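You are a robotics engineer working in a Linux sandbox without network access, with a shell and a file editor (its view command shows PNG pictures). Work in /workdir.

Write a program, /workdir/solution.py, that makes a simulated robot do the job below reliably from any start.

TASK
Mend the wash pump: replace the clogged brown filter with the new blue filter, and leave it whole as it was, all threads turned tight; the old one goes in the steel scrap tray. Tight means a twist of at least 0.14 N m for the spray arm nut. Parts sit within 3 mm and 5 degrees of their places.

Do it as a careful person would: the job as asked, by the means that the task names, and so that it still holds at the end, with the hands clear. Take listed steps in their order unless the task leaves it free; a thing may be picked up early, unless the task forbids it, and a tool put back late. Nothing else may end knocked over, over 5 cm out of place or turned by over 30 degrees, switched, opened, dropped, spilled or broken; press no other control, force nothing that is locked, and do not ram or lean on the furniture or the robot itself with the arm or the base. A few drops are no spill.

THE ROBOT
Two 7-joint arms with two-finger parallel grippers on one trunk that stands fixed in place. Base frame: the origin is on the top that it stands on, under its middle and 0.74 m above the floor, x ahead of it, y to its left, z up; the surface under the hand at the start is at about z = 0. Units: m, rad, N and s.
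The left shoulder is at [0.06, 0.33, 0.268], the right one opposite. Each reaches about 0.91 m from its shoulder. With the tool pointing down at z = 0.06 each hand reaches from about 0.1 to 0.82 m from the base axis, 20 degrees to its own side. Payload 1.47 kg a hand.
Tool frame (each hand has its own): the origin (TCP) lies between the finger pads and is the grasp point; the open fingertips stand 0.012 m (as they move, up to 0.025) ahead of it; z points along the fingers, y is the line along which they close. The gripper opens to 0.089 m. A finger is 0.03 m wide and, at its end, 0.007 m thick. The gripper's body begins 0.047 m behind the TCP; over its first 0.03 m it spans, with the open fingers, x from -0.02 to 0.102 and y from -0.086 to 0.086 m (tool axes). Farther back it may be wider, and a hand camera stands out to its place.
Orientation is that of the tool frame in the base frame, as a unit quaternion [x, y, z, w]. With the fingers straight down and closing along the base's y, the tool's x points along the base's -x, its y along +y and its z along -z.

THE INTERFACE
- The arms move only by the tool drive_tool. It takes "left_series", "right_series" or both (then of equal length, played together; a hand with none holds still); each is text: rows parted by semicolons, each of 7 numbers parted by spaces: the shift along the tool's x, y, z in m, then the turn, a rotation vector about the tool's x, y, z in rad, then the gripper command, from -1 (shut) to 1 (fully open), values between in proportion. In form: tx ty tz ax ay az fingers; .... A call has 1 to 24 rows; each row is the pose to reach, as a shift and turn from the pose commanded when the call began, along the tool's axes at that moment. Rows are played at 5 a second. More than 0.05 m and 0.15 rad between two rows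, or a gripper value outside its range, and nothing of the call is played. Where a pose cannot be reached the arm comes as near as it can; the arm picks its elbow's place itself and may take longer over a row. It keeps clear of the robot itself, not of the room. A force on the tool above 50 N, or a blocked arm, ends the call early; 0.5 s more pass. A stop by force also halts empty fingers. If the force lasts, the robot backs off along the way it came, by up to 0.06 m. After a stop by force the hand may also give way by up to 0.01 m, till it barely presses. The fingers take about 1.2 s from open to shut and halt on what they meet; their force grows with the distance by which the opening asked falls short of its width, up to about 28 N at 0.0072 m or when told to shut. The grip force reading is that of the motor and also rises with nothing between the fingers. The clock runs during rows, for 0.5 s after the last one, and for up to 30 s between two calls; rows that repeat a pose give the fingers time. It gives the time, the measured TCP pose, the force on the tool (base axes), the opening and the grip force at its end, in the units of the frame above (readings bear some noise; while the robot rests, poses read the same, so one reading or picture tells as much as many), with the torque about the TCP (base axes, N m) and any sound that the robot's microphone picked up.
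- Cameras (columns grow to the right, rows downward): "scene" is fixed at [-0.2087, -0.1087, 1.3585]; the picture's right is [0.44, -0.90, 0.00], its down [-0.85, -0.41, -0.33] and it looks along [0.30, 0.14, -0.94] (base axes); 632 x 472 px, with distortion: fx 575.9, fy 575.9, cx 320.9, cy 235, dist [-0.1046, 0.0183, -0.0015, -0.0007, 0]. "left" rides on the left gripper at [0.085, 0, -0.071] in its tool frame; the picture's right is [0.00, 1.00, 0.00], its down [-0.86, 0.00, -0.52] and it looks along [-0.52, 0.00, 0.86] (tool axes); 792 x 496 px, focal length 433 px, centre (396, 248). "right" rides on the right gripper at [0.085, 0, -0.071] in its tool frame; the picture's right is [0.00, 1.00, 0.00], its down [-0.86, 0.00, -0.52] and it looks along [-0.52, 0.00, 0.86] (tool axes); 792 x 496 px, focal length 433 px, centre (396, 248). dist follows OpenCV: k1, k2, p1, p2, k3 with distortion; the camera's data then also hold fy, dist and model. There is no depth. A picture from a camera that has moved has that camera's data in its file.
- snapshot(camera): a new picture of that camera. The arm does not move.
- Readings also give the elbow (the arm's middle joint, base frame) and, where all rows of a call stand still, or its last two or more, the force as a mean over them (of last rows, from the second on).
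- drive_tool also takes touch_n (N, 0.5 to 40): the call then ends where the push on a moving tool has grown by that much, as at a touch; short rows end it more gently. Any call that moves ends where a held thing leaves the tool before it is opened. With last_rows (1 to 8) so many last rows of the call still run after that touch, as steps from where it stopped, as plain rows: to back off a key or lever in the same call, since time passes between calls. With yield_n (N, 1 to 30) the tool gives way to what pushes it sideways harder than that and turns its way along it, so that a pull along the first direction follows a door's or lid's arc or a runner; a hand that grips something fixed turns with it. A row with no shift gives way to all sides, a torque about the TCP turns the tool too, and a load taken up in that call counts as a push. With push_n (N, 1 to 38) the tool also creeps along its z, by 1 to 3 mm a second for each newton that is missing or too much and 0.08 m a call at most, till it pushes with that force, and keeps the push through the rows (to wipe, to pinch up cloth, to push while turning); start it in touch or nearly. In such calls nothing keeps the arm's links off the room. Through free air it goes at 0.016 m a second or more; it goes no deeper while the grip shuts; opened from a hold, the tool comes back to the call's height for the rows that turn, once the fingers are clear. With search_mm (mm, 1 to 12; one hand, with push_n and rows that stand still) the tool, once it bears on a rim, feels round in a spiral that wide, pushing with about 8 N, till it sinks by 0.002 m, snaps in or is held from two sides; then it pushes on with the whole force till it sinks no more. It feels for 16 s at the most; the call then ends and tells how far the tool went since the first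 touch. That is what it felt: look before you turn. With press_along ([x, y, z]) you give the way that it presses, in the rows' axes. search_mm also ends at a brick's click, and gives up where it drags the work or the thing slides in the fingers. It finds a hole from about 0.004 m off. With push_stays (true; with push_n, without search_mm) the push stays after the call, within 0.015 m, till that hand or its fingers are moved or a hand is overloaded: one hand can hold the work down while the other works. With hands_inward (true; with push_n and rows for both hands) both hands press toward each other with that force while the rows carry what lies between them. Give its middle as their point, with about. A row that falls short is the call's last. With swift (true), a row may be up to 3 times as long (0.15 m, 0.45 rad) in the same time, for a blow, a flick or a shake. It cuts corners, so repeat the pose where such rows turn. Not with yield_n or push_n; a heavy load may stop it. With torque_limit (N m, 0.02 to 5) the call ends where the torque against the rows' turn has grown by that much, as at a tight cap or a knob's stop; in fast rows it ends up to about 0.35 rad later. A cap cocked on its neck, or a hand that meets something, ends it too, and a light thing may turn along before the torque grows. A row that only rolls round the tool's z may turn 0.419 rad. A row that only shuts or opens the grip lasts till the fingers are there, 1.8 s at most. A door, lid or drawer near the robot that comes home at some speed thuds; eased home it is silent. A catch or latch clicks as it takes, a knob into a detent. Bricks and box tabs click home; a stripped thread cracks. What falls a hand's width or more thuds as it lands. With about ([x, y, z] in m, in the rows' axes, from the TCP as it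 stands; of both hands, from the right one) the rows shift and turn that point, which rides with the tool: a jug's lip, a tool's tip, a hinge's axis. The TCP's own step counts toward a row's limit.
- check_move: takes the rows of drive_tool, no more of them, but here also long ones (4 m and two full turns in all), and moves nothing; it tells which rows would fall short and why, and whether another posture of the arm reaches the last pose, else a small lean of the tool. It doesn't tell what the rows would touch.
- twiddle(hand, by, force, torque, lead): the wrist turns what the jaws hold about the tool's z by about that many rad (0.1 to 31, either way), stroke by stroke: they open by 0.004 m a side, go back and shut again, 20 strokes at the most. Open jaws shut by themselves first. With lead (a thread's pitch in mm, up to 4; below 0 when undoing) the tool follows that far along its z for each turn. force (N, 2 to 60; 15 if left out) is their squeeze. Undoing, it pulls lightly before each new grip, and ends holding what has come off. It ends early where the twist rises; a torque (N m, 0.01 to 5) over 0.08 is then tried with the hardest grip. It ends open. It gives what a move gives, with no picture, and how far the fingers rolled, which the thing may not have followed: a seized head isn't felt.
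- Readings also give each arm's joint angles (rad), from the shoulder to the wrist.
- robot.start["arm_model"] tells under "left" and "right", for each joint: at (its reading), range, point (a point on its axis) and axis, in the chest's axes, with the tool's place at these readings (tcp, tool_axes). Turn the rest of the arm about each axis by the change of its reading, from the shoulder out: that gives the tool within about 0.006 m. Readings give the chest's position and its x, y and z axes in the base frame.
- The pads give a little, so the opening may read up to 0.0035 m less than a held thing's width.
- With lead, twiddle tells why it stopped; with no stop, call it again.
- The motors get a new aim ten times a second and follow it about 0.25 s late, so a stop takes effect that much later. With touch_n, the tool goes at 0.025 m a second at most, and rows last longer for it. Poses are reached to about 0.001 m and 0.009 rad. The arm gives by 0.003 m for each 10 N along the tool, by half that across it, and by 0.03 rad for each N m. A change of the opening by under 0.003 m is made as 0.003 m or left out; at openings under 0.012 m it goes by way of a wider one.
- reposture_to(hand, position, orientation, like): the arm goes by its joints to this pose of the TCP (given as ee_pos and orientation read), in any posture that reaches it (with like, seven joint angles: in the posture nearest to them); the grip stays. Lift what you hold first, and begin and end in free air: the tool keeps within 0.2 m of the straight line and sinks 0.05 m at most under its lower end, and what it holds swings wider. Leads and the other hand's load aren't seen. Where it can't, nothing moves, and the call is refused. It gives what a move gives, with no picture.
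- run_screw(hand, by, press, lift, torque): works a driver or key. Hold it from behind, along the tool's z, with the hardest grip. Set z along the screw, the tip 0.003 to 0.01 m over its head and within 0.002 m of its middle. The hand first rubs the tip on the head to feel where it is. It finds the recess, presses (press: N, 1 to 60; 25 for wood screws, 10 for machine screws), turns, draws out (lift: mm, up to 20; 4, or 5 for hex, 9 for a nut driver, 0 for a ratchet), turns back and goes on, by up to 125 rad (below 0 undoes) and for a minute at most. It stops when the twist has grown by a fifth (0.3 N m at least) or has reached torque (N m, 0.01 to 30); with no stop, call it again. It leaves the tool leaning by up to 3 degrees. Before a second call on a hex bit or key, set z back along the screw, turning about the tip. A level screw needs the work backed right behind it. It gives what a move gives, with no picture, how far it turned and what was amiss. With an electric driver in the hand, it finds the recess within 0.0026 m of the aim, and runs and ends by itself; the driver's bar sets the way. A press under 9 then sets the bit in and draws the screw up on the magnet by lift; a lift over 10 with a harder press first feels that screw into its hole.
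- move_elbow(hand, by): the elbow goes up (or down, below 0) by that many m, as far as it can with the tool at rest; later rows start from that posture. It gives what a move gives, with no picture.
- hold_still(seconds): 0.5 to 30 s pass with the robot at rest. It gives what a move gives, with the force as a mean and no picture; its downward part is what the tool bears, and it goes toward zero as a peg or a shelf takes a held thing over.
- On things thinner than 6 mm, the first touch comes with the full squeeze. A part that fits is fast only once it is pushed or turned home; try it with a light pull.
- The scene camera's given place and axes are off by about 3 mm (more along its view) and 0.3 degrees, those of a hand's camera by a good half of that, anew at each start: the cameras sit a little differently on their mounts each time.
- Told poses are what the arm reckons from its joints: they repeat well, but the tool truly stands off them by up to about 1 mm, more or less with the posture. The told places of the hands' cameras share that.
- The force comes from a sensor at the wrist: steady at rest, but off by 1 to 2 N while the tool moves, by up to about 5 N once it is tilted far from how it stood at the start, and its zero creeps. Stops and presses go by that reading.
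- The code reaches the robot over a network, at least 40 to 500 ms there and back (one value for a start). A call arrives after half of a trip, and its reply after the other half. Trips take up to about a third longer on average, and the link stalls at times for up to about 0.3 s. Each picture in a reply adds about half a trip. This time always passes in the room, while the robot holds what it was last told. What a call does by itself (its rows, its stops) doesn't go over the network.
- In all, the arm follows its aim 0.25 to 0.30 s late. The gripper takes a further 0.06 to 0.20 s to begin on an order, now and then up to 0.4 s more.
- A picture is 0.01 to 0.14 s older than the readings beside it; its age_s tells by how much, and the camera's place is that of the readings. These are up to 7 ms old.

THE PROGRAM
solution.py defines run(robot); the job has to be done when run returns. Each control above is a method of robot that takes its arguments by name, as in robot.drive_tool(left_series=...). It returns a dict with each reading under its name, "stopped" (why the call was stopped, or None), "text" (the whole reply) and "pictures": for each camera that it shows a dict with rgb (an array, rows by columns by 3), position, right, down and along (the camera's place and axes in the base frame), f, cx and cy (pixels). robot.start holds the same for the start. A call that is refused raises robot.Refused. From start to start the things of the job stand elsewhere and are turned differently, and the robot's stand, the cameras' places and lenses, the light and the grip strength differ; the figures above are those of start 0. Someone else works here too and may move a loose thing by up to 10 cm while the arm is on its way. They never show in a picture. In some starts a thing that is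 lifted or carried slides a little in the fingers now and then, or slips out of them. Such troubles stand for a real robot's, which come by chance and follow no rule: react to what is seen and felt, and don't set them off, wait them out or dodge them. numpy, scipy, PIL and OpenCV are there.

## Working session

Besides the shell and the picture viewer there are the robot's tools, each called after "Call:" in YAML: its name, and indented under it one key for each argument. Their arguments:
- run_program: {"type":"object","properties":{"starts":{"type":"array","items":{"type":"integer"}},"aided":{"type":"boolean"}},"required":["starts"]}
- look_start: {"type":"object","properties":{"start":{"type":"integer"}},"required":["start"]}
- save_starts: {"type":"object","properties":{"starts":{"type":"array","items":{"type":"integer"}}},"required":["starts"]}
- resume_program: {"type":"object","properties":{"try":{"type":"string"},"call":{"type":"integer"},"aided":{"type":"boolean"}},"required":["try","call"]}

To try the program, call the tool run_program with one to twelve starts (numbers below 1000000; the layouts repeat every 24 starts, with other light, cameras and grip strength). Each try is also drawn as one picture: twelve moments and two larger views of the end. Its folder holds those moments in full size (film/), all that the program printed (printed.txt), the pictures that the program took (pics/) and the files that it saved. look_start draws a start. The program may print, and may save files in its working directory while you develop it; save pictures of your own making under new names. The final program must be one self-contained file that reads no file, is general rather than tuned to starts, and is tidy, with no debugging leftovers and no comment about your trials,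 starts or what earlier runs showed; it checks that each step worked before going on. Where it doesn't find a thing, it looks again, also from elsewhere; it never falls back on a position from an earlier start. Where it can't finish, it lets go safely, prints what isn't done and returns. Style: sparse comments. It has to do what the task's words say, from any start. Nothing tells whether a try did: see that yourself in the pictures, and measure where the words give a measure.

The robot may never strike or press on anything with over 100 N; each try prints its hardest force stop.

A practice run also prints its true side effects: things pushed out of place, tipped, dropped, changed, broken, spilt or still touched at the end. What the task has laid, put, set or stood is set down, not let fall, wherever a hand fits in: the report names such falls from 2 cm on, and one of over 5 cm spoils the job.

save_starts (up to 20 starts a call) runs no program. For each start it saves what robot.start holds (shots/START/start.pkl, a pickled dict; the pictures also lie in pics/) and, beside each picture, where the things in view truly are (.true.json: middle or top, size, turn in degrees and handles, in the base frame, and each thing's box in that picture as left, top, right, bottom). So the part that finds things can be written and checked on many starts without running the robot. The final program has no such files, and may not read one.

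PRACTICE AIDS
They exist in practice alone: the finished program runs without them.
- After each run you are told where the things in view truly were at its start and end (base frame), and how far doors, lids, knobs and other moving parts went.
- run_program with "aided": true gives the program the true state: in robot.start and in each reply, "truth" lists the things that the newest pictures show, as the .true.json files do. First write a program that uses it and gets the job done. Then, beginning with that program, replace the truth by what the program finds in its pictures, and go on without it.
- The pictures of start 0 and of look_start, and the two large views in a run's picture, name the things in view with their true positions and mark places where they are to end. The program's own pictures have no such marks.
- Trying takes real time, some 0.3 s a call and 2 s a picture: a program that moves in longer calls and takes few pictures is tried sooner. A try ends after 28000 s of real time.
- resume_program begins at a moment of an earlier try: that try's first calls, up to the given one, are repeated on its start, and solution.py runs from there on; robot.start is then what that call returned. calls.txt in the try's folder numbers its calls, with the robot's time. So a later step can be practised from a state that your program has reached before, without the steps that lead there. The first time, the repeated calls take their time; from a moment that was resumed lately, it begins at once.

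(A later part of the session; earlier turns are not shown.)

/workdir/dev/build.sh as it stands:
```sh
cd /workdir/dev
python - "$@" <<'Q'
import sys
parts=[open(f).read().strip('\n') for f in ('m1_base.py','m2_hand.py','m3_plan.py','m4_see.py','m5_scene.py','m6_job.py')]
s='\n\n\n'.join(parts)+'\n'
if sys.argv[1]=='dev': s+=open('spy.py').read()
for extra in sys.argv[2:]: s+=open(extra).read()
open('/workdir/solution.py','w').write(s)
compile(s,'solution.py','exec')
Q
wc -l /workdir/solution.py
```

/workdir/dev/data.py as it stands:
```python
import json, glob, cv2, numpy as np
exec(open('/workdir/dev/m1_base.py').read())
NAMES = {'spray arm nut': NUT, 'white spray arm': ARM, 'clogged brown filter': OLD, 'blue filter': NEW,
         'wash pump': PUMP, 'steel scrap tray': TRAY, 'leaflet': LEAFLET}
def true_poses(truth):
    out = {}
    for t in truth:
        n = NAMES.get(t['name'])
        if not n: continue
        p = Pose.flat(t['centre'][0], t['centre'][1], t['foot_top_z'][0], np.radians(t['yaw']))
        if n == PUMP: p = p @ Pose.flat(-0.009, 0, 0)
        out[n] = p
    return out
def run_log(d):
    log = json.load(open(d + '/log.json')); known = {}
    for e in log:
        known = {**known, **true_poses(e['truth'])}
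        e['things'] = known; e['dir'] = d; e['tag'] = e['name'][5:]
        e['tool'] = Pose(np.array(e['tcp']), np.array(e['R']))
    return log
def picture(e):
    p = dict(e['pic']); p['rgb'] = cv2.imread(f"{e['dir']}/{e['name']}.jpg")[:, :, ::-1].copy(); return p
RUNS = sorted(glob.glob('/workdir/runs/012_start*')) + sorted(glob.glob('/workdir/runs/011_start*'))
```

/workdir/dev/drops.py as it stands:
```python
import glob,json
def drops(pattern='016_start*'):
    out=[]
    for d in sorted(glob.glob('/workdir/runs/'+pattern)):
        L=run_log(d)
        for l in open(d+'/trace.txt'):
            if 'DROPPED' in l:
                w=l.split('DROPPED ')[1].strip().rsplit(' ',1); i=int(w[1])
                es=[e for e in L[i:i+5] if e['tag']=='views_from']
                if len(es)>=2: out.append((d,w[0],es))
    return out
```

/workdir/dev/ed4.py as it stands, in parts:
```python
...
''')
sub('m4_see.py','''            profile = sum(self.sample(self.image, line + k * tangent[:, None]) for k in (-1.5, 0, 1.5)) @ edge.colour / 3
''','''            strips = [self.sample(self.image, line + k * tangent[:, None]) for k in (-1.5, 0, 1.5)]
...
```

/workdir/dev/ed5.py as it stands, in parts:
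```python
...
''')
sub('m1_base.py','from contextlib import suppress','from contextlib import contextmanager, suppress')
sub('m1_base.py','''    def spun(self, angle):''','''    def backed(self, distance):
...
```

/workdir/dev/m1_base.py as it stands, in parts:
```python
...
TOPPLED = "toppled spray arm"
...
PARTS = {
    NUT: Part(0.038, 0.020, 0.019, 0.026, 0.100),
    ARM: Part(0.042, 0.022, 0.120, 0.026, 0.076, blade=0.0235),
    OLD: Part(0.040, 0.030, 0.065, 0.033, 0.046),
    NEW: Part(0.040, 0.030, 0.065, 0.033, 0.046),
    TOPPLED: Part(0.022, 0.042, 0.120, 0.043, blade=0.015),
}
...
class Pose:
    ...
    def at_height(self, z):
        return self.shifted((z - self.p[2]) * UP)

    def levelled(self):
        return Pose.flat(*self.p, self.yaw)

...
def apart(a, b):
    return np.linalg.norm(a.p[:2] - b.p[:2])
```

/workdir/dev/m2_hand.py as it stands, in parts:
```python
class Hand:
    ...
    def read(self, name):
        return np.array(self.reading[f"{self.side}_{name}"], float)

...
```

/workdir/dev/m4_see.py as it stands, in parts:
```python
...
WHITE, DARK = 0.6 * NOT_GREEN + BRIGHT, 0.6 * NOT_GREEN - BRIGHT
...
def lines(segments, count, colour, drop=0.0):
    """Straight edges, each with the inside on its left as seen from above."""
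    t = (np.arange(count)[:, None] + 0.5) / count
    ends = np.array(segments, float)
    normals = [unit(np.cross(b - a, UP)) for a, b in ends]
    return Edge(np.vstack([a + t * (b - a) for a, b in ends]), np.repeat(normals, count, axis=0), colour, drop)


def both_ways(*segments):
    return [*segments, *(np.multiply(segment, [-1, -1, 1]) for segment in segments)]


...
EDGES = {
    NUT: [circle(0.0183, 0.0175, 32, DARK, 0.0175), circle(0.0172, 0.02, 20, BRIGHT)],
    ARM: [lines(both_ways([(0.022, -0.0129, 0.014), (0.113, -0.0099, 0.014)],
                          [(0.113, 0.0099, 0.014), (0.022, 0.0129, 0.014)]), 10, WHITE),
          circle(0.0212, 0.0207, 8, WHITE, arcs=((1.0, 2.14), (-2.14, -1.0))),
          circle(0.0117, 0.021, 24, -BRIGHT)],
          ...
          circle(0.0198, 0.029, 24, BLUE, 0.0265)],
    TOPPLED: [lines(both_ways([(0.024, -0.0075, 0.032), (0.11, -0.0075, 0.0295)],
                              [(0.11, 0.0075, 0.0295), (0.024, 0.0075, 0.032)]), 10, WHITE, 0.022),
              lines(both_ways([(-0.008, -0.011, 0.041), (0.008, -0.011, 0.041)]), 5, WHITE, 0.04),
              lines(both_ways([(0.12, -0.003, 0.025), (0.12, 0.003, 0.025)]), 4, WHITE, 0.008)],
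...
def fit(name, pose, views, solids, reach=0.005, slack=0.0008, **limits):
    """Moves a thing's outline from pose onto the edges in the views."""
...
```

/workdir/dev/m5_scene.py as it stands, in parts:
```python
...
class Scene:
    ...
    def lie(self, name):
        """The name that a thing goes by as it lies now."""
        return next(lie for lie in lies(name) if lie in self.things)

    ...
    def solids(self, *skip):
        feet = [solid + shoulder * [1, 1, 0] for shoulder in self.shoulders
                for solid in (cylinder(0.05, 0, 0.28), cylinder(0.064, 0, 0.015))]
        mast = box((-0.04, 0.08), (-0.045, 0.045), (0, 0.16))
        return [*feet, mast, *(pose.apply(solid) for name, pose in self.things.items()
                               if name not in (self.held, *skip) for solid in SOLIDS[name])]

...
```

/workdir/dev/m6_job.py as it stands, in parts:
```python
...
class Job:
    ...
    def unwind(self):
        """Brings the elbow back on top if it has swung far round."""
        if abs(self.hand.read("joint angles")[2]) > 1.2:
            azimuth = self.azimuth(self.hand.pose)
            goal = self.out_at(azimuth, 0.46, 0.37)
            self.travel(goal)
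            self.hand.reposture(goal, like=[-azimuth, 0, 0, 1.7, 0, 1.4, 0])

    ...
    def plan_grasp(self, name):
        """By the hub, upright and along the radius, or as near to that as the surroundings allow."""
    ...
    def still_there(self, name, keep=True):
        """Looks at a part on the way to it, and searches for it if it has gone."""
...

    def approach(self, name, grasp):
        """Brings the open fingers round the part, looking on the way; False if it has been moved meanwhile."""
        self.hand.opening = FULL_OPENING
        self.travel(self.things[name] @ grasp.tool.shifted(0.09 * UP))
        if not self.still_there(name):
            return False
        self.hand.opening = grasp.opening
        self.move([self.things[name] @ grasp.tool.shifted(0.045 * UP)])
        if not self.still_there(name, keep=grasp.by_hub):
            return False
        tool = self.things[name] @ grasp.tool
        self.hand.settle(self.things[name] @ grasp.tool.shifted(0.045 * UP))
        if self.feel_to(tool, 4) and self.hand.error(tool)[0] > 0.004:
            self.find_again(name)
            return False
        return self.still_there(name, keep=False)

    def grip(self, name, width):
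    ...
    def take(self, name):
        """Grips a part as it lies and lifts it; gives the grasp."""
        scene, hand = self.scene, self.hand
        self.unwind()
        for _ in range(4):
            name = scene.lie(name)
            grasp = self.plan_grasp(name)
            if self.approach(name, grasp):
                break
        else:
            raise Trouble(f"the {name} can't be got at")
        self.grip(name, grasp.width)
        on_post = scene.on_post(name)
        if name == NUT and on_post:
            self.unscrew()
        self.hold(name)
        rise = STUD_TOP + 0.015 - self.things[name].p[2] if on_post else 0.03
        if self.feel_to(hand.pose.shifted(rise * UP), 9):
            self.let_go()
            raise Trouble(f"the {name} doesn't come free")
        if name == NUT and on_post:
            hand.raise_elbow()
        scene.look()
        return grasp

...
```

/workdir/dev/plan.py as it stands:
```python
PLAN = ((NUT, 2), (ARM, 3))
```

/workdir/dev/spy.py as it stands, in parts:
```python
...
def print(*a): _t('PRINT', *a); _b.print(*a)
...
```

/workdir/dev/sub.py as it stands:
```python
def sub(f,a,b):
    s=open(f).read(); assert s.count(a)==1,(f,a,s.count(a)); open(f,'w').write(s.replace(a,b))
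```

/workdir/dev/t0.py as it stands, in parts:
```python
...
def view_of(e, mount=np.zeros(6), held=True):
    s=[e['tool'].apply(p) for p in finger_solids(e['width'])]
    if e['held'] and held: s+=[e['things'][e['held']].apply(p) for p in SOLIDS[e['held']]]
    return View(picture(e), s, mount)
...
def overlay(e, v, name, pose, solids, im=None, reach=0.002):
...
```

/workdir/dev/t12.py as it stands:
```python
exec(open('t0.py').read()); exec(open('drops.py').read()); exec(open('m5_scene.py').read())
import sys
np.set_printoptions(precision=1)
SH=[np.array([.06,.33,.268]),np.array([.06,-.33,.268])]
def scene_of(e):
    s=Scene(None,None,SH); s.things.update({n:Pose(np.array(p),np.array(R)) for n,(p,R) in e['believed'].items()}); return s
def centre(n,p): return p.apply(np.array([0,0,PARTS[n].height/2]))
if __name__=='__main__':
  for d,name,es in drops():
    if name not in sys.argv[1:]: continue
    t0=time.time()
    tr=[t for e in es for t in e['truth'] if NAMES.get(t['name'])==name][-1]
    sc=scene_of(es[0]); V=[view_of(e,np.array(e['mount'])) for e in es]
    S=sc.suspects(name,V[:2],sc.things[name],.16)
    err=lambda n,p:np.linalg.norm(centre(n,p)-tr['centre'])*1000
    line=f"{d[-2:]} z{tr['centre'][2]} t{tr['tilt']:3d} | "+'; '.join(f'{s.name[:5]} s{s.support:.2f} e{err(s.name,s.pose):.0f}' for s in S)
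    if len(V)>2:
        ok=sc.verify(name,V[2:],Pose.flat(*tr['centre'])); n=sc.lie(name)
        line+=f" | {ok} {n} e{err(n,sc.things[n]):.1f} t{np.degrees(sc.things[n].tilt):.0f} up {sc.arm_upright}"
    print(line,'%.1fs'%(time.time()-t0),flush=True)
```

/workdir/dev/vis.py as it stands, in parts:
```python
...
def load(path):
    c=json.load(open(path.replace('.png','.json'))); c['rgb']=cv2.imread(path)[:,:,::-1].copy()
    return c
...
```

```bash
cd /workdir/dev && cat > t20.py <<'E'
exec(open('data.py').read())
import os,collections
cnt=collections.Counter(); sl=collections.defaultdict(list)
for d in sorted(glob.glob('/workdir/runs/0*')):
    if not os.path.exists(d+'/log.json'): continue
    try: L=json.load(open(d+'/log.json'))
    except Exception: continue
    prev=None; first=None
    for e in L:
        if not isinstance(e,dict) or 'held' not in e: break
        h=e['held']
        tr=[t for t in e.get('truth',[]) if NAMES.get(t['name'])==h]
        if h and tr and tr[0]['tilt']<10:
            dz=np.linalg.norm(np.array(e['tcp'])-tr[0]['centre'])+PARTS[h].height/2-PARTS[h].grip
            if e['name'].endswith('take'): cnt[h]+=1
            if abs(e['R'][2][2])>.995 and .003<dz<.025: sl[h].append((d[-11:],e['name'][:4],round(dz*1000,1)))
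print(cnt)
for h in sl: print(h,len(sl[h]),sl[h])
E
python t20.py | cut -c1-1800; grep -h -B3 "PRINT.*slipped" ../runs/01[45]_start*/trace.txt | cut -c1-140 | head -50
```

```text
Counter({'spray arm': 148, 'nut': 106, 'brown filter': 53, 'blue filter': 53})
brown filter 7 [('/011_start8', 'd050', np.float64(10.1)), ('/011_start8', 'd051', np.float64(9.4)), ('022_start39', 'd032', np.float64(12.3)), ('022_start39', 'd033', np.float64(12.4)), ('023_start43', 'd032', np.float64(16.8)), ('023_start45', 'd050', np.float64(14.2)), ('023_start45', 'd051', np.float64(14.3))]
nut 4 [('/012_start6', 'd061', np.float64(3.9)), ('/012_start6', 'd062', np.float64(3.0)), ('/012_start6', 'd063', np.float64(3.2)), ('014_start20', 'd051', np.float64(3.9))]
spray arm 4 [('014_start20', 'd027', np.float64(3.8)), ('019_start57', 'd095', np.float64(3.2)), ('021_start50', 'd070', np.float64(3.0)), ('022_start39', 'd027', np.float64(3.8))]
blue filter 2 [('014_start21', 'd038', np.float64(16.0)), ('014_start21', 'd039', np.float64(16.6))]
 190  270.9     yes spray arm sup 0.95 seen 0.90 doubt 0.12 [0.3393 0.1801 0.    ] err [-0.7  1.1  0. ] yaw -0.1 tilt 0.0/0
 193  274.4 look d043_take-approach-still_there
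 193  274.4     yes spray arm sup 0.92 seen 0.76 doubt 0.10 [0.3391 0.1806 0.    ] err [-0.9  1.6  0. ] yaw -0.1 tilt 0.0/0
 196  280.0 PRINT Trying again: the spray arm slipped out of the fingers.
--
 132  238.6 look d026_take
 132  238.6     grip spray arm [ 0.1 -1.3 25.6] [0.1714 0.1508 0.1285] err [0.4 0.8 0.5] yaw -0.1 tilt 0.4/0
 132  238.6 parking spray arm [0.33 0.47 0.  ] -135
 135  246.9 PRINT Trying again: the spray arm slipped out of the fingers.
--
 199  298.8     yes spray arm sup 0.94 seen 0.78 doubt 0.10 [0.3315 0.1508 0.    ] err [0.5 0.8 0. ] yaw -0.2 tilt 0.0/0
 202  303.4 look d044_take
 202  303.4     grip spray arm [-0.5 -0.2 26.1] [0.3323 0.1501 0.0303] err [0.3 1.1 0.3] yaw -0.2 tilt 0.5/0
 205  307.6 PRINT Trying again: the spray arm slipped out of the fingers.
--
 178  246.2     yes blue filter sup 0.96 seen 0.86 doubt 0.09 [0.152  0.5423 0.    ] err [1.  0.3 0. ] yaw 0.0 tilt 0.0/0
 181  249.7 look d038_take
 181  249.7     grip blue filter [ 0.2  0.4 31.4] [0.1526 0.5426 0.0313] err [0.6 0.6 1.3] yaw 0.0 tilt 0.2/0
 184  253.0 PRINT Trying again: the blue filter slipped out of the fingers.
--
 130  190.1     yes spray arm sup 0.93 seen 0.85 doubt 0.15 [0.1708 0.1513 0.076 ] err [0.8 1.3 0. ] yaw 0.1 tilt 0.0/0
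 135  195.3 look d025_take-approach-still_there
 135  195.3     yes spray arm sup 0.92 seen 0.70 doubt 0.12 [0.1712 0.1518 0.076 ] err [1.2 1.8 0. ] yaw 0.1 tilt 0.0/0
 138  200.7 PRINT Trying again: the spray arm slipped out of the fingers.
--
 228  315.0     yes spray arm sup 0.92 seen 0.78 doubt 0.10 [0.3302 0.0109 0.    ] err [0.2 1.9 0. ] yaw -0.2 tilt 0.0/0
 231  319.2 look d049_take
 231  319.2     grip spray arm [ 0.6 -0.6 24.6] [0.3306 0.0105 0.0309] err [0.6 0.5 0.9] yaw -0.2 tilt 0.1/0
 234  323.1 PRINT Trying again: the spray arm slipped out of the fingers.
```

```bash
cd /workdir/dev && cat > t21.py <<'E'
exec(open('t12.py').read().split("if __name__")[0])
ims=[]
for d,idx in (('025_start65',(166,168,169,170)),('024_start57',(9,11))):
    L=run_log('/workdir/runs/'+d)
    for i in idx:
        e=L[i]; ref=L[169] if '65' in d else L[9]
        sc=scene_of(ref); v=view_of(e,np.array(e['mount'])); pose=sc.things[TOPPLED]
        s=fit(TOPPLED,pose,[v],sc.solids(TOPPLED),level=1e-5); print(d,e['name'],round(s.support,2),round(s.seen,2))
        ims.append(overlay(e,v,TOPPLED,pose,sc.solids(TOPPLED)))
cv2.imwrite('/tmp/m.png',np.vstack([np.hstack(ims[i:i+2]) for i in (0,2,4)]))
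E
python t21.py
```

```text
025_start65 d166_find_again-locate-examine-views_from 0.85 0.88
025_start65 d168_find_again-locate-examine-views_from 0.8 0.88
025_start65 d169_fetch-take-approach-still_there 0.7 0.79
025_start65 d170_fetch-take-approach-still_there 0.6 0.79
024_start57 d009_fetch-take-approach-still_there 0.52 1.0
024_start57 d011_fetch-take-approach-still_there 0.58 0.41
```

View /tmp/m.png

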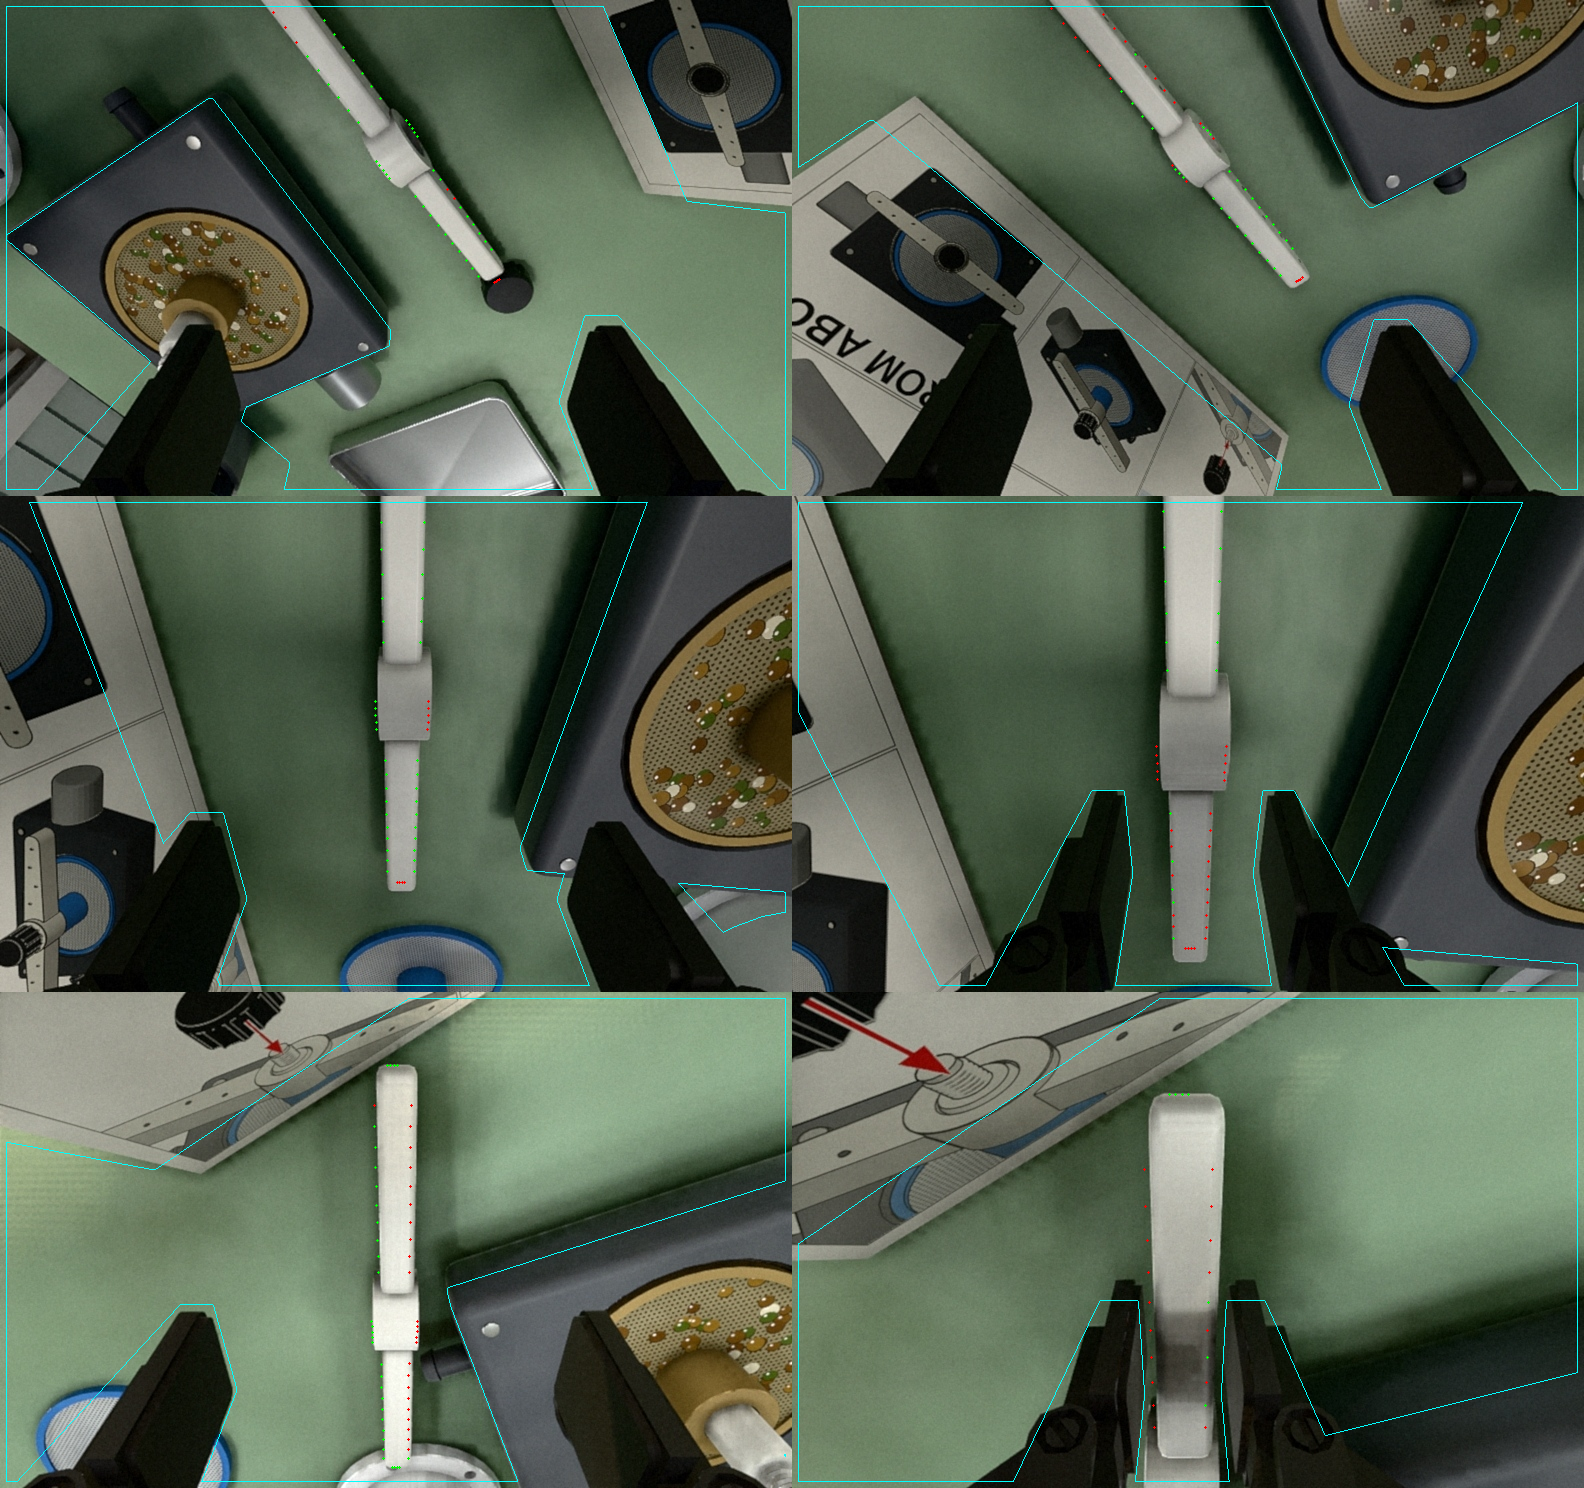

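```bash
cd /workdir/dev && cat > t22.py <<'E'
exec(open('t12.py').read().split("if __name__")[0])
cases=[]
for d in ('025_start65','024_start57','019_start56'):
    L=run_log('/workdir/runs/'+d); n=0
    for i,e in enumerate(L):
        if 'still_there' in e['name'] and 'views_from' not in e['name'] and 'views_from' in L[i-1]['name'] and TOPPLED in e['believed'] and n<2:
            n+=1; near=[x for x in L[i:i+3] if x['name'].endswith('still_there')]
            cases.append((d,scene_of(e),[view_of(x,np.array(x['mount'])) for x in L[i-3:i]],[view_of(x,np.array(x['mount'])) for x in near]))
def model(h,hub,drop,z0=0.032,z1=0.0295):
    return [lines(both_ways([(0.024, -h, z0), (0.11, -h, z1)],[(0.11, h, z1), (0.024, h, z0)]), 10, WHITE, drop),
              lines(both_ways([(-0.008, -hub, 0.041), (0.008, -hub, 0.041)]), 5, WHITE, 0.04),
              lines(both_ways([(0.12, -0.003, 0.025), (0.12, 0.003, 0.025)]), 4, WHITE, 0.008)]
for args in ((.0075,.011,.022),(.008,.011,.022),(.008,.0113,.018,.031,.029),(.0083,.0115,.018,.031,.029),(.0083,.0115,.016,.030,.028)):
    EDGES[TOPPLED]=model(*args); print(args)
    for d,sc,far,near in cases:
        so=sc.solids(TOPPLED); s=fit(TOPPLED,sc.things[TOPPLED],far,so,rise=.02,tilt=.2)
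        pose=s.pose.levelled() if s.pose.tilt<.07 else s.pose; pose=pose.at_height(0) if pose.p[2]<.004 else pose
        r=lambda **k:[ '%.2f/%.0f'%(x.support,apart(x.pose,pose)*1000) for x in (fit(TOPPLED,pose,[v],so,**k) for v in near)]
        print('  ',d,'%.2f tilt %.1f z %.1f'%(s.support,np.degrees(s.pose.tilt),s.pose.p[2]*1000),r(),r(level=.001),r(level=.001,slack=.0015))
E
python t22.py
```

```text
(0.0075, 0.011, 0.022)
   025_start65 0.98 tilt 3.1 z -0.4 ['0.56/8', '0.54/1'] ['0.52/1', '0.54/1'] ['0.83/1', '0.84/1']
   025_start65 0.97 tilt 3.1 z -0.1 ['0.55/8', '0.52/1'] ['0.52/1', '0.52/1'] ['0.83/2', '0.84/0']
   024_start57 0.92 tilt 2.6 z 0.1 ['0.64/1', '0.61/1', '0.52/1'] ['0.64/1', '0.61/1', '0.58/1'] ['0.86/1', '0.83/1', '0.64/1']
   024_start57 0.96 tilt 5.9 z 0.1 ['0.60/2', '0.62/3', '0.39/65'] ['0.60/1', '0.63/2', '0.58/0'] ['0.90/1', '0.92/2', '0.89/1']
   019_start56 0.92 tilt 3.3 z -0.1 ['0.70/2', '0.74/2', '0.76/3'] ['0.70/2', '0.74/2', '0.76/3'] ['0.78/2', '0.83/2', '0.70/3']
   019_start56 0.90 tilt 6.2 z 0.0 ['0.71/1', '0.75/3', '0.39/60'] ['0.73/1', '0.75/2', '0.71/0'] ['0.92/1', '0.92/2', '0.89/1']
(0.008, 0.011, 0.022)
   025_start65 0.87 tilt 3.1 z -2.2 ['0.76/0', '0.76/0'] ['0.76/0', '0.76/0'] ['0.84/0', '0.84/0']
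   025_start65 0.87 tilt 3.2 z -1.5 ['0.76/0', '0.78/0'] ['0.76/0', '0.78/0'] ['0.84/0', '0.84/0']
   024_start57 0.87 tilt 1.8 z -0.5 ['0.90/1', '0.87/1', '0.74/1'] ['0.91/1', '0.87/1', '0.74/1'] ['0.93/1', '0.91/1', '0.82/1']
   024_start57 0.85 tilt 5.3 z -0.1 ['0.90/1', '0.88/2', '0.54/17'] ['0.90/1', '0.88/1', '0.86/1'] ['0.92/1', '0.90/1', '0.89/1']
   019_start56 0.88 tilt 2.8 z -0.2 ['0.86/2', '0.90/2', '0.74/3'] ['0.86/2', '0.90/2', '0.62/1'] ['0.86/2', '0.92/2', '0.72/1']
   019_start56 0.89 tilt 5.5 z -0.5 ['0.88/0', '0.88/2', '0.77/10'] ['0.88/0', '0.88/2', '0.87/0'] ['0.92/0', '0.92/2', '0.89/0']
(0.008, 0.0113, 0.018, 0.031, 0.029)
   025_start65 0.93 tilt 3.0 z -2.1 ['0.84/0', '0.78/0'] ['0.84/0', '0.78/0'] ['0.84/0', '0.84/0']
   025_start65 0.92 tilt 3.1 z -1.5 ['0.84/0', '0.82/0'] ['0.84/0', '0.82/0'] ['0.84/0', '0.84/0']
   024_start57 0.91 tilt 2.2 z -0.5 ['0.92/1', '0.91/1', '0.68/1'] ['0.92/1', '0.89/1', '0.69/1'] ['0.93/1', '0.91/1', '0.80/1']
   024_start57 0.93 tilt 5.7 z -0.4 ['0.80/1', '0.79/2', '0.50/21'] ['0.80/1', '0.79/2', '0.69/1'] ['0.92/1', '0.90/2', '0.89/1']
   019_start56 0.94 tilt 3.2 z -0.8 ['0.86/2', '0.87/2', '0.72/3'] ['0.86/2', '0.87/2', '0.72/3'] ['0.87/2', '0.93/2', '0.83/3']
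   019_start56 0.90 tilt 5.9 z -0.6 ['0.92/1', '0.90/2', '0.82/11'] ['0.92/1', '0.92/2', '0.89/0'] ['0.92/1', '0.92/2', '0.89/0']
(0.0083, 0.0115, 0.018, 0.031, 0.029)
   025_start65 0.89 tilt 3.0 z -2.8 ['0.74/0', '0.74/0'] ['0.74/0', '0.74/0'] ['0.84/0', '0.84/0']
   025_start65 0.88 tilt 3.1 z -2.2 ['0.74/0', '0.74/0'] ['0.74/0', '0.74/0'] ['0.84/0', '0.84/0']
   024_start57 0.91 tilt 1.2 z -0.6 ['0.93/0', '0.91/0', '0.69/0'] ['0.93/0', '0.91/0', '0.73/0'] ['0.93/0', '0.91/0', '0.80/0']
   024_start57 0.94 tilt 5.3 z -0.7 ['0.82/1', '0.83/2', '0.75/6'] ['0.82/1', '0.83/1', '0.75/1'] ['0.92/1', '0.92/1', '0.89/1']
   019_start56 0.94 tilt 2.9 z -0.9 ['0.85/2', '0.87/2', '0.80/3'] ['0.85/2', '0.87/2', '0.77/3'] ['0.87/2', '0.93/2', '0.87/3']
   019_start56 0.94 tilt 5.6 z -0.9 ['0.83/0', '0.83/2', '0.71/11'] ['0.83/0', '0.83/2', '0.76/0'] ['0.92/0', '0.92/2', '0.89/1']
(0.0083, 0.0115, 0.016, 0.03, 0.028)
   025_start65 0.88 tilt 3.2 z -2.1 ['0.74/0', '0.74/0'] ['0.74/0', '0.74/0'] ['0.84/0', '0.84/0']
   025_start65 0.88 tilt 3.3 z -1.5 ['0.74/1', '0.74/0'] ['0.74/1', '0.74/0'] ['0.84/1', '0.84/1']
   024_start57 0.89 tilt 1.8 z -0.3 ['0.93/1', '0.92/0', '0.75/0'] ['0.93/1', '0.92/0', '0.75/0'] ['0.93/1', '0.92/0', '0.75/0']
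   024_start57 0.92 tilt 5.6 z -0.4 ['0.82/1', '0.81/2', '0.58/1'] ['0.82/1', '0.81/2', '0.73/1'] ['0.92/1', '0.92/2', '0.89/0']
   019_start56 0.94 tilt 3.2 z -0.6 ['0.87/2', '0.85/2', '0.70/3'] ['0.87/2', '0.85/2', '0.70/3'] ['0.87/2', '0.92/2', '0.87/3']
   019_start56 0.94 tilt 5.8 z -0.5 ['0.83/1', '0.83/2', '0.72/0'] ['0.83/1', '0.83/2', '0.78/0'] ['0.92/1', '0.92/2', '0.90/0']
```

```bash
cd /workdir && python - <<'E'
import sys; sys.path.insert(0,'dev')
import os; os.chdir('dev')
from sub import sub
sub('m4_see.py',"""[(0.024, -0.0075, 0.032), (0.11, -0.0075, 0.0295)],
                              [(0.11, 0.0075, 0.0295), (0.024, 0.0075, 0.032)]), 10, WHITE, 0.022),
              lines(both_ways([(-0.008, -0.011, 0.041), (0.008, -0.011, 0.041)]), 5, WHITE, 0.04),""",
"""[(0.024, -0.008, 0.031), (0.11, -0.008, 0.029)],
                              [(0.11, 0.008, 0.029), (0.024, 0.008, 0.031)]), 10, WHITE, 0.018),
              lines(both_ways([(-0.008, -0.0113, 0.041), (0.008, -0.0113, 0.041)]), 5, WHITE, 0.04),""")
sub('m1_base.py',"blade=0.015)","blade=0.016)")
E
grep -E "PRINT|lower|grasp|grip " runs/025_start63/trace.txt | cut -c1-150; grep -E "\['" runs/025_start63/calls2.txt | cut -c1-60,230-420; cat runs/025_start63/printed.txt | tail -5 | cut -c1-300; ls runs/025_start63/film
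```

```text
  26   45.2 grasp nut [0.    0.    0.026] tilt 0.00 0.054
 109  169.8     grip nut [-0.3  0.  24.1] [0.1707 0.1489 0.1302] err [-0.3 -0.1  2.2] yaw 0.0 tilt 0.2/0
 114  179.3 PRINT Trying again: the nut slipped out of the fingers.
 131  205.2 PRINT found again nut [0.225  0.0828 0.0506] err [ 1.  -1.2 -1.4] yaw -0.0 tilt 0.0/0 up
 131  205.2 grasp nut [0.    0.    0.026] tilt 0.00 0.054
 158  244.6 PRINT found again nut [0.2248 0.0826 0.0505] err [ 0.8 -1.4 -1.5] yaw -0.0 tilt 0.0/0 up
 158  244.6 grasp nut [0.    0.    0.026] tilt 0.00 0.054
 184  282.8 PRINT found again nut [0.225  0.0829 0.0501] err [ 1.  -1.1 -1.9] yaw -0.0 tilt 0.0/0 up
 184  282.8 grasp nut [0.    0.    0.026] tilt 0.00 0.054
 210  321.4 PRINT found again nut [0.2249 0.0827 0.0495] err [ 0.9 -1.3 -2.5] yaw -0.0 tilt 0.0/0 up
 210  321.4 grasp nut [0.    0.    0.026] tilt 0.00 0.054
 221  336.7     grip nut [-0.1  0.  24.6] [0.2225 0.085  0.0806] err [-1.5  1.  -0.4] yaw -0.0 tilt 0.0/0
 225  343.7 PRINT Trying again: the nut slipped out of the fingers.
 242  369.2 PRINT found again nut [0.2345 0.0646 0.0507] err [ 0.5 -1.4 -1.3] yaw 0.0 tilt 0.0/0 up
 242  369.2 grasp nut [0.    0.    0.026] tilt 0.00 0.054
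 256  386.8     grip nut [ 0.3  0.  25.4] [0.233  0.0657 0.0815] err [-0.  -0.3 -0.5] yaw 0.0 tilt 0.0/0
 259  390.2     grip nut [ 0.3  0.  25.2] [ 0.2903 -0.0009  0.0251] err [0.3 0.1 0.1] yaw 0.0 tilt 0.0/0
 261  393.6 lower nut -0.2 [0.3 0.1 0.8]
 264  396.4 grasp spray arm [0.    0.    0.026] tilt 0.00 0.058
 276  411.4     grip spray arm [ 0.  -0.6 25.2] [0.1709 0.1495 0.129 ] err [ 0.9 -0.5  1. ] yaw -0.0 tilt 0.1/0
 280  419.7 PRINT Trying again: the spray arm slipped out of the fingers.
 296  448.2 PRINT found again spray arm [0.2342 0.1541 0.0523] err [ 0.2 -0.9  0.3] yaw -0.4 tilt 0.0/0 up
 296  448.2 grasp spray arm [0.055  0.     0.0272] tilt 0.10 0.0395
 312  481.8     grip spray arm [57.  -0.1 19.8] [0.2345 0.1542 0.0836] err [ 0.5 -1.8  1.6] yaw -0.4 tilt 0.8/0
 316  491.3     grip spray arm [55.5  0.8 20.1] [0.4489 0.4892 0.0249] err [ 0.9 -0.8  3.9] yaw 0.1 tilt 0.4/1
 318  494.7 lower spray arm 1.3 [-0.1 -0.3  1.3]
 336  526.7 PRINT found again spray arm [0.4508 0.4888 0.    ] err [ 0.8 -1.2  0. ] yaw 0.3 tilt 0.0/0 up
 336  526.7 grasp spray arm [0.    0.    0.026] tilt 0.00 0.058
 349  551.8     grip spray arm [ 0.8  1.  24.1] [0.4502 0.4883 0.0311] err [-0.8 -0.7  1.1] yaw 0.2 tilt 0.4/0
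 355  565.3 PRINT Trying again: the spray arm slipped out of the fingers.
 371  596.2 PRINT found again spray arm [0.294  0.1853 0.    ] err [ 1.  -1.7  0. ] yaw 0.4 tilt 0.0/0 up
 371  596.2 grasp spray arm [0.055 0.    0.026] tilt 0.00 0.0395
 384  620.7     grip spray arm [55.7 -0.5 25.3] [0.2947 0.1847 0.0312] err [ 0.7 -1.3  2.2] yaw -0.3 tilt 0.8/0
 388  630.6     grip spray arm [54.9  1.5 25.2] [0.4495 0.488  0.0254] err [ 0.5 -1.   3.4] yaw -0.1 tilt 0.8/1
 390  633.8 lower spray arm 1.6 [ 0.7 -0.5 -0.8]
 408  665.6 PRINT found again spray arm [0.4496 0.4895 0.    ] err [ 0.6 -0.5  0. ] yaw 0.2 tilt 0.0/0 up
 408  665.6 grasp spray arm [0.    0.    0.026] tilt 0.00 0.058
 420  689.0     grip spray arm [ 1.1  0.9 25.6] [0.4487 0.4888 0.0307] err [-0.3 -0.2  0.7] yaw 0.2 tilt 0.4/0
 426  702.6 PRINT Trying again: the spray arm slipped out of the fingers.
 442  733.0 PRINT found again spray arm [0.2937 0.1687 0.    ] err [ 0.7 -1.3  0. ] yaw 0.4 tilt 0.0/0 up
 442  733.0 grasp spray arm [0.08   0.     0.0284] tilt 0.20 0.0395
 454  763.0     grip spray arm [-70.6  -0.8  40.8] [0.2931 0.1693 0.0326] err [ 0.1 -1.7  3.6] yaw -0.5 tilt 1.9/0
 457  769.7     grip spray arm [-68.7  -0.   40. ] [0.4422 0.4502 0.0248] err [1.2 0.2 7.8] yaw 0.1 tilt 0.2/2
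 459  773.2 lower spray arm 0.3 [ 0.6 -1.   0.3]
 477  807.2 PRINT found again spray arm [0.4395 0.4483 0.    ] err [ 0.5 -0.7  0. ] yaw 0.3 tilt 0.0/0 up
 477  807.2 grasp spray arm [0.    0.    0.026] tilt 0.00 0.058
 491  834.6     grip spray arm [-0.2  1.  25.6] [0.4389 0.4473 0.0303] err [-0.1 -0.7  1.3] yaw 0.3 tilt 0.4/0
 494  837.4     grip spray arm [-0.6  0.8 25.6] [0.4495 0.48   0.0247] err [-0.5 -1.   1.7] yaw -0.3 tilt 0.3/1
 496  840.8 lower spray arm 0.8 [ 0.2 -1.   0.1]
277 drive_tool  t=414.8 [0.2672, 0.167, 0.2278] q=[0.826, -0
352 drive_tool  t=560.3 [0.2438, 0.1595, 0.2054] q=[0.749, -
423 drive_tool  t=697.6 [0.2442, 0.1591, 0.2076] q=[0.586, -
found again spray arm [0.294  0.1853 0.    ] err [ 1.  -1.7  0. ] yaw 0.4 tilt 0.0/0 up
found again spray arm [0.4496 0.4895 0.    ] err [ 0.6 -0.5  0. ] yaw 0.2 tilt 0.0/0 up
Trying again: the spray arm slipped out of the fingers.
found again spray arm [0.2937 0.1687 0.    ] err [ 0.7 -1.3  0. ] yaw 0.4 tilt 0.0/0 up
found again spray arm [0.4395 0.4483 0.    ] err [ 0.5 -0.7  0. ] yaw 0.3 tilt 0.0/0 up
00_0s.png
01_40s.png
02_66s.png
03_101s.png
04_148s.png
05_188s.png
06_269s.png
07_339s.png
08_468s.png
09_653s.png
10_723s.png
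11_846s.png
```

```bash
cd /workdir/dev && python - <<'E'
from sub import sub
sub('m6_job.py',"def approach(self, name, grasp):","def approach(self, name, grasp, look_closely):")
sub('m6_job.py',"        if not self.still_there(name, keep=grasp.by_hub):","        if look_closely and not self.still_there(name, keep=grasp.by_hub):")
sub('m6_job.py',"        return self.still_there(name, keep=False)\n","        return not look_closely or self.still_there(name, keep=False)\n")
sub('m6_job.py',"""        self.unwind()
        for _ in range(4):
            name = scene.lie(name)
            grasp = self.plan_grasp(name)
            if self.approach(name, grasp):
                break
""","""        self.unwind()
        look_closely = True
        for _ in range(4):
            name = scene.lie(name)
            before, grasp = self.things[name], self.plan_grasp(name)
            if self.approach(name, grasp, look_closely):
                break
            # A part that is found again in the same place just shows badly from close by.
            look_closely = apart(before, self.things[scene.lie(name)]) > 0.005
""")
E
echo "PLAN = ((NUT, 0), (ARM, 4), (OLD, 1), (NEW, 2))" > plan.py; bash build.sh dev drop2.py plan.py
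```

```text
1561 /workdir/solution.py
```

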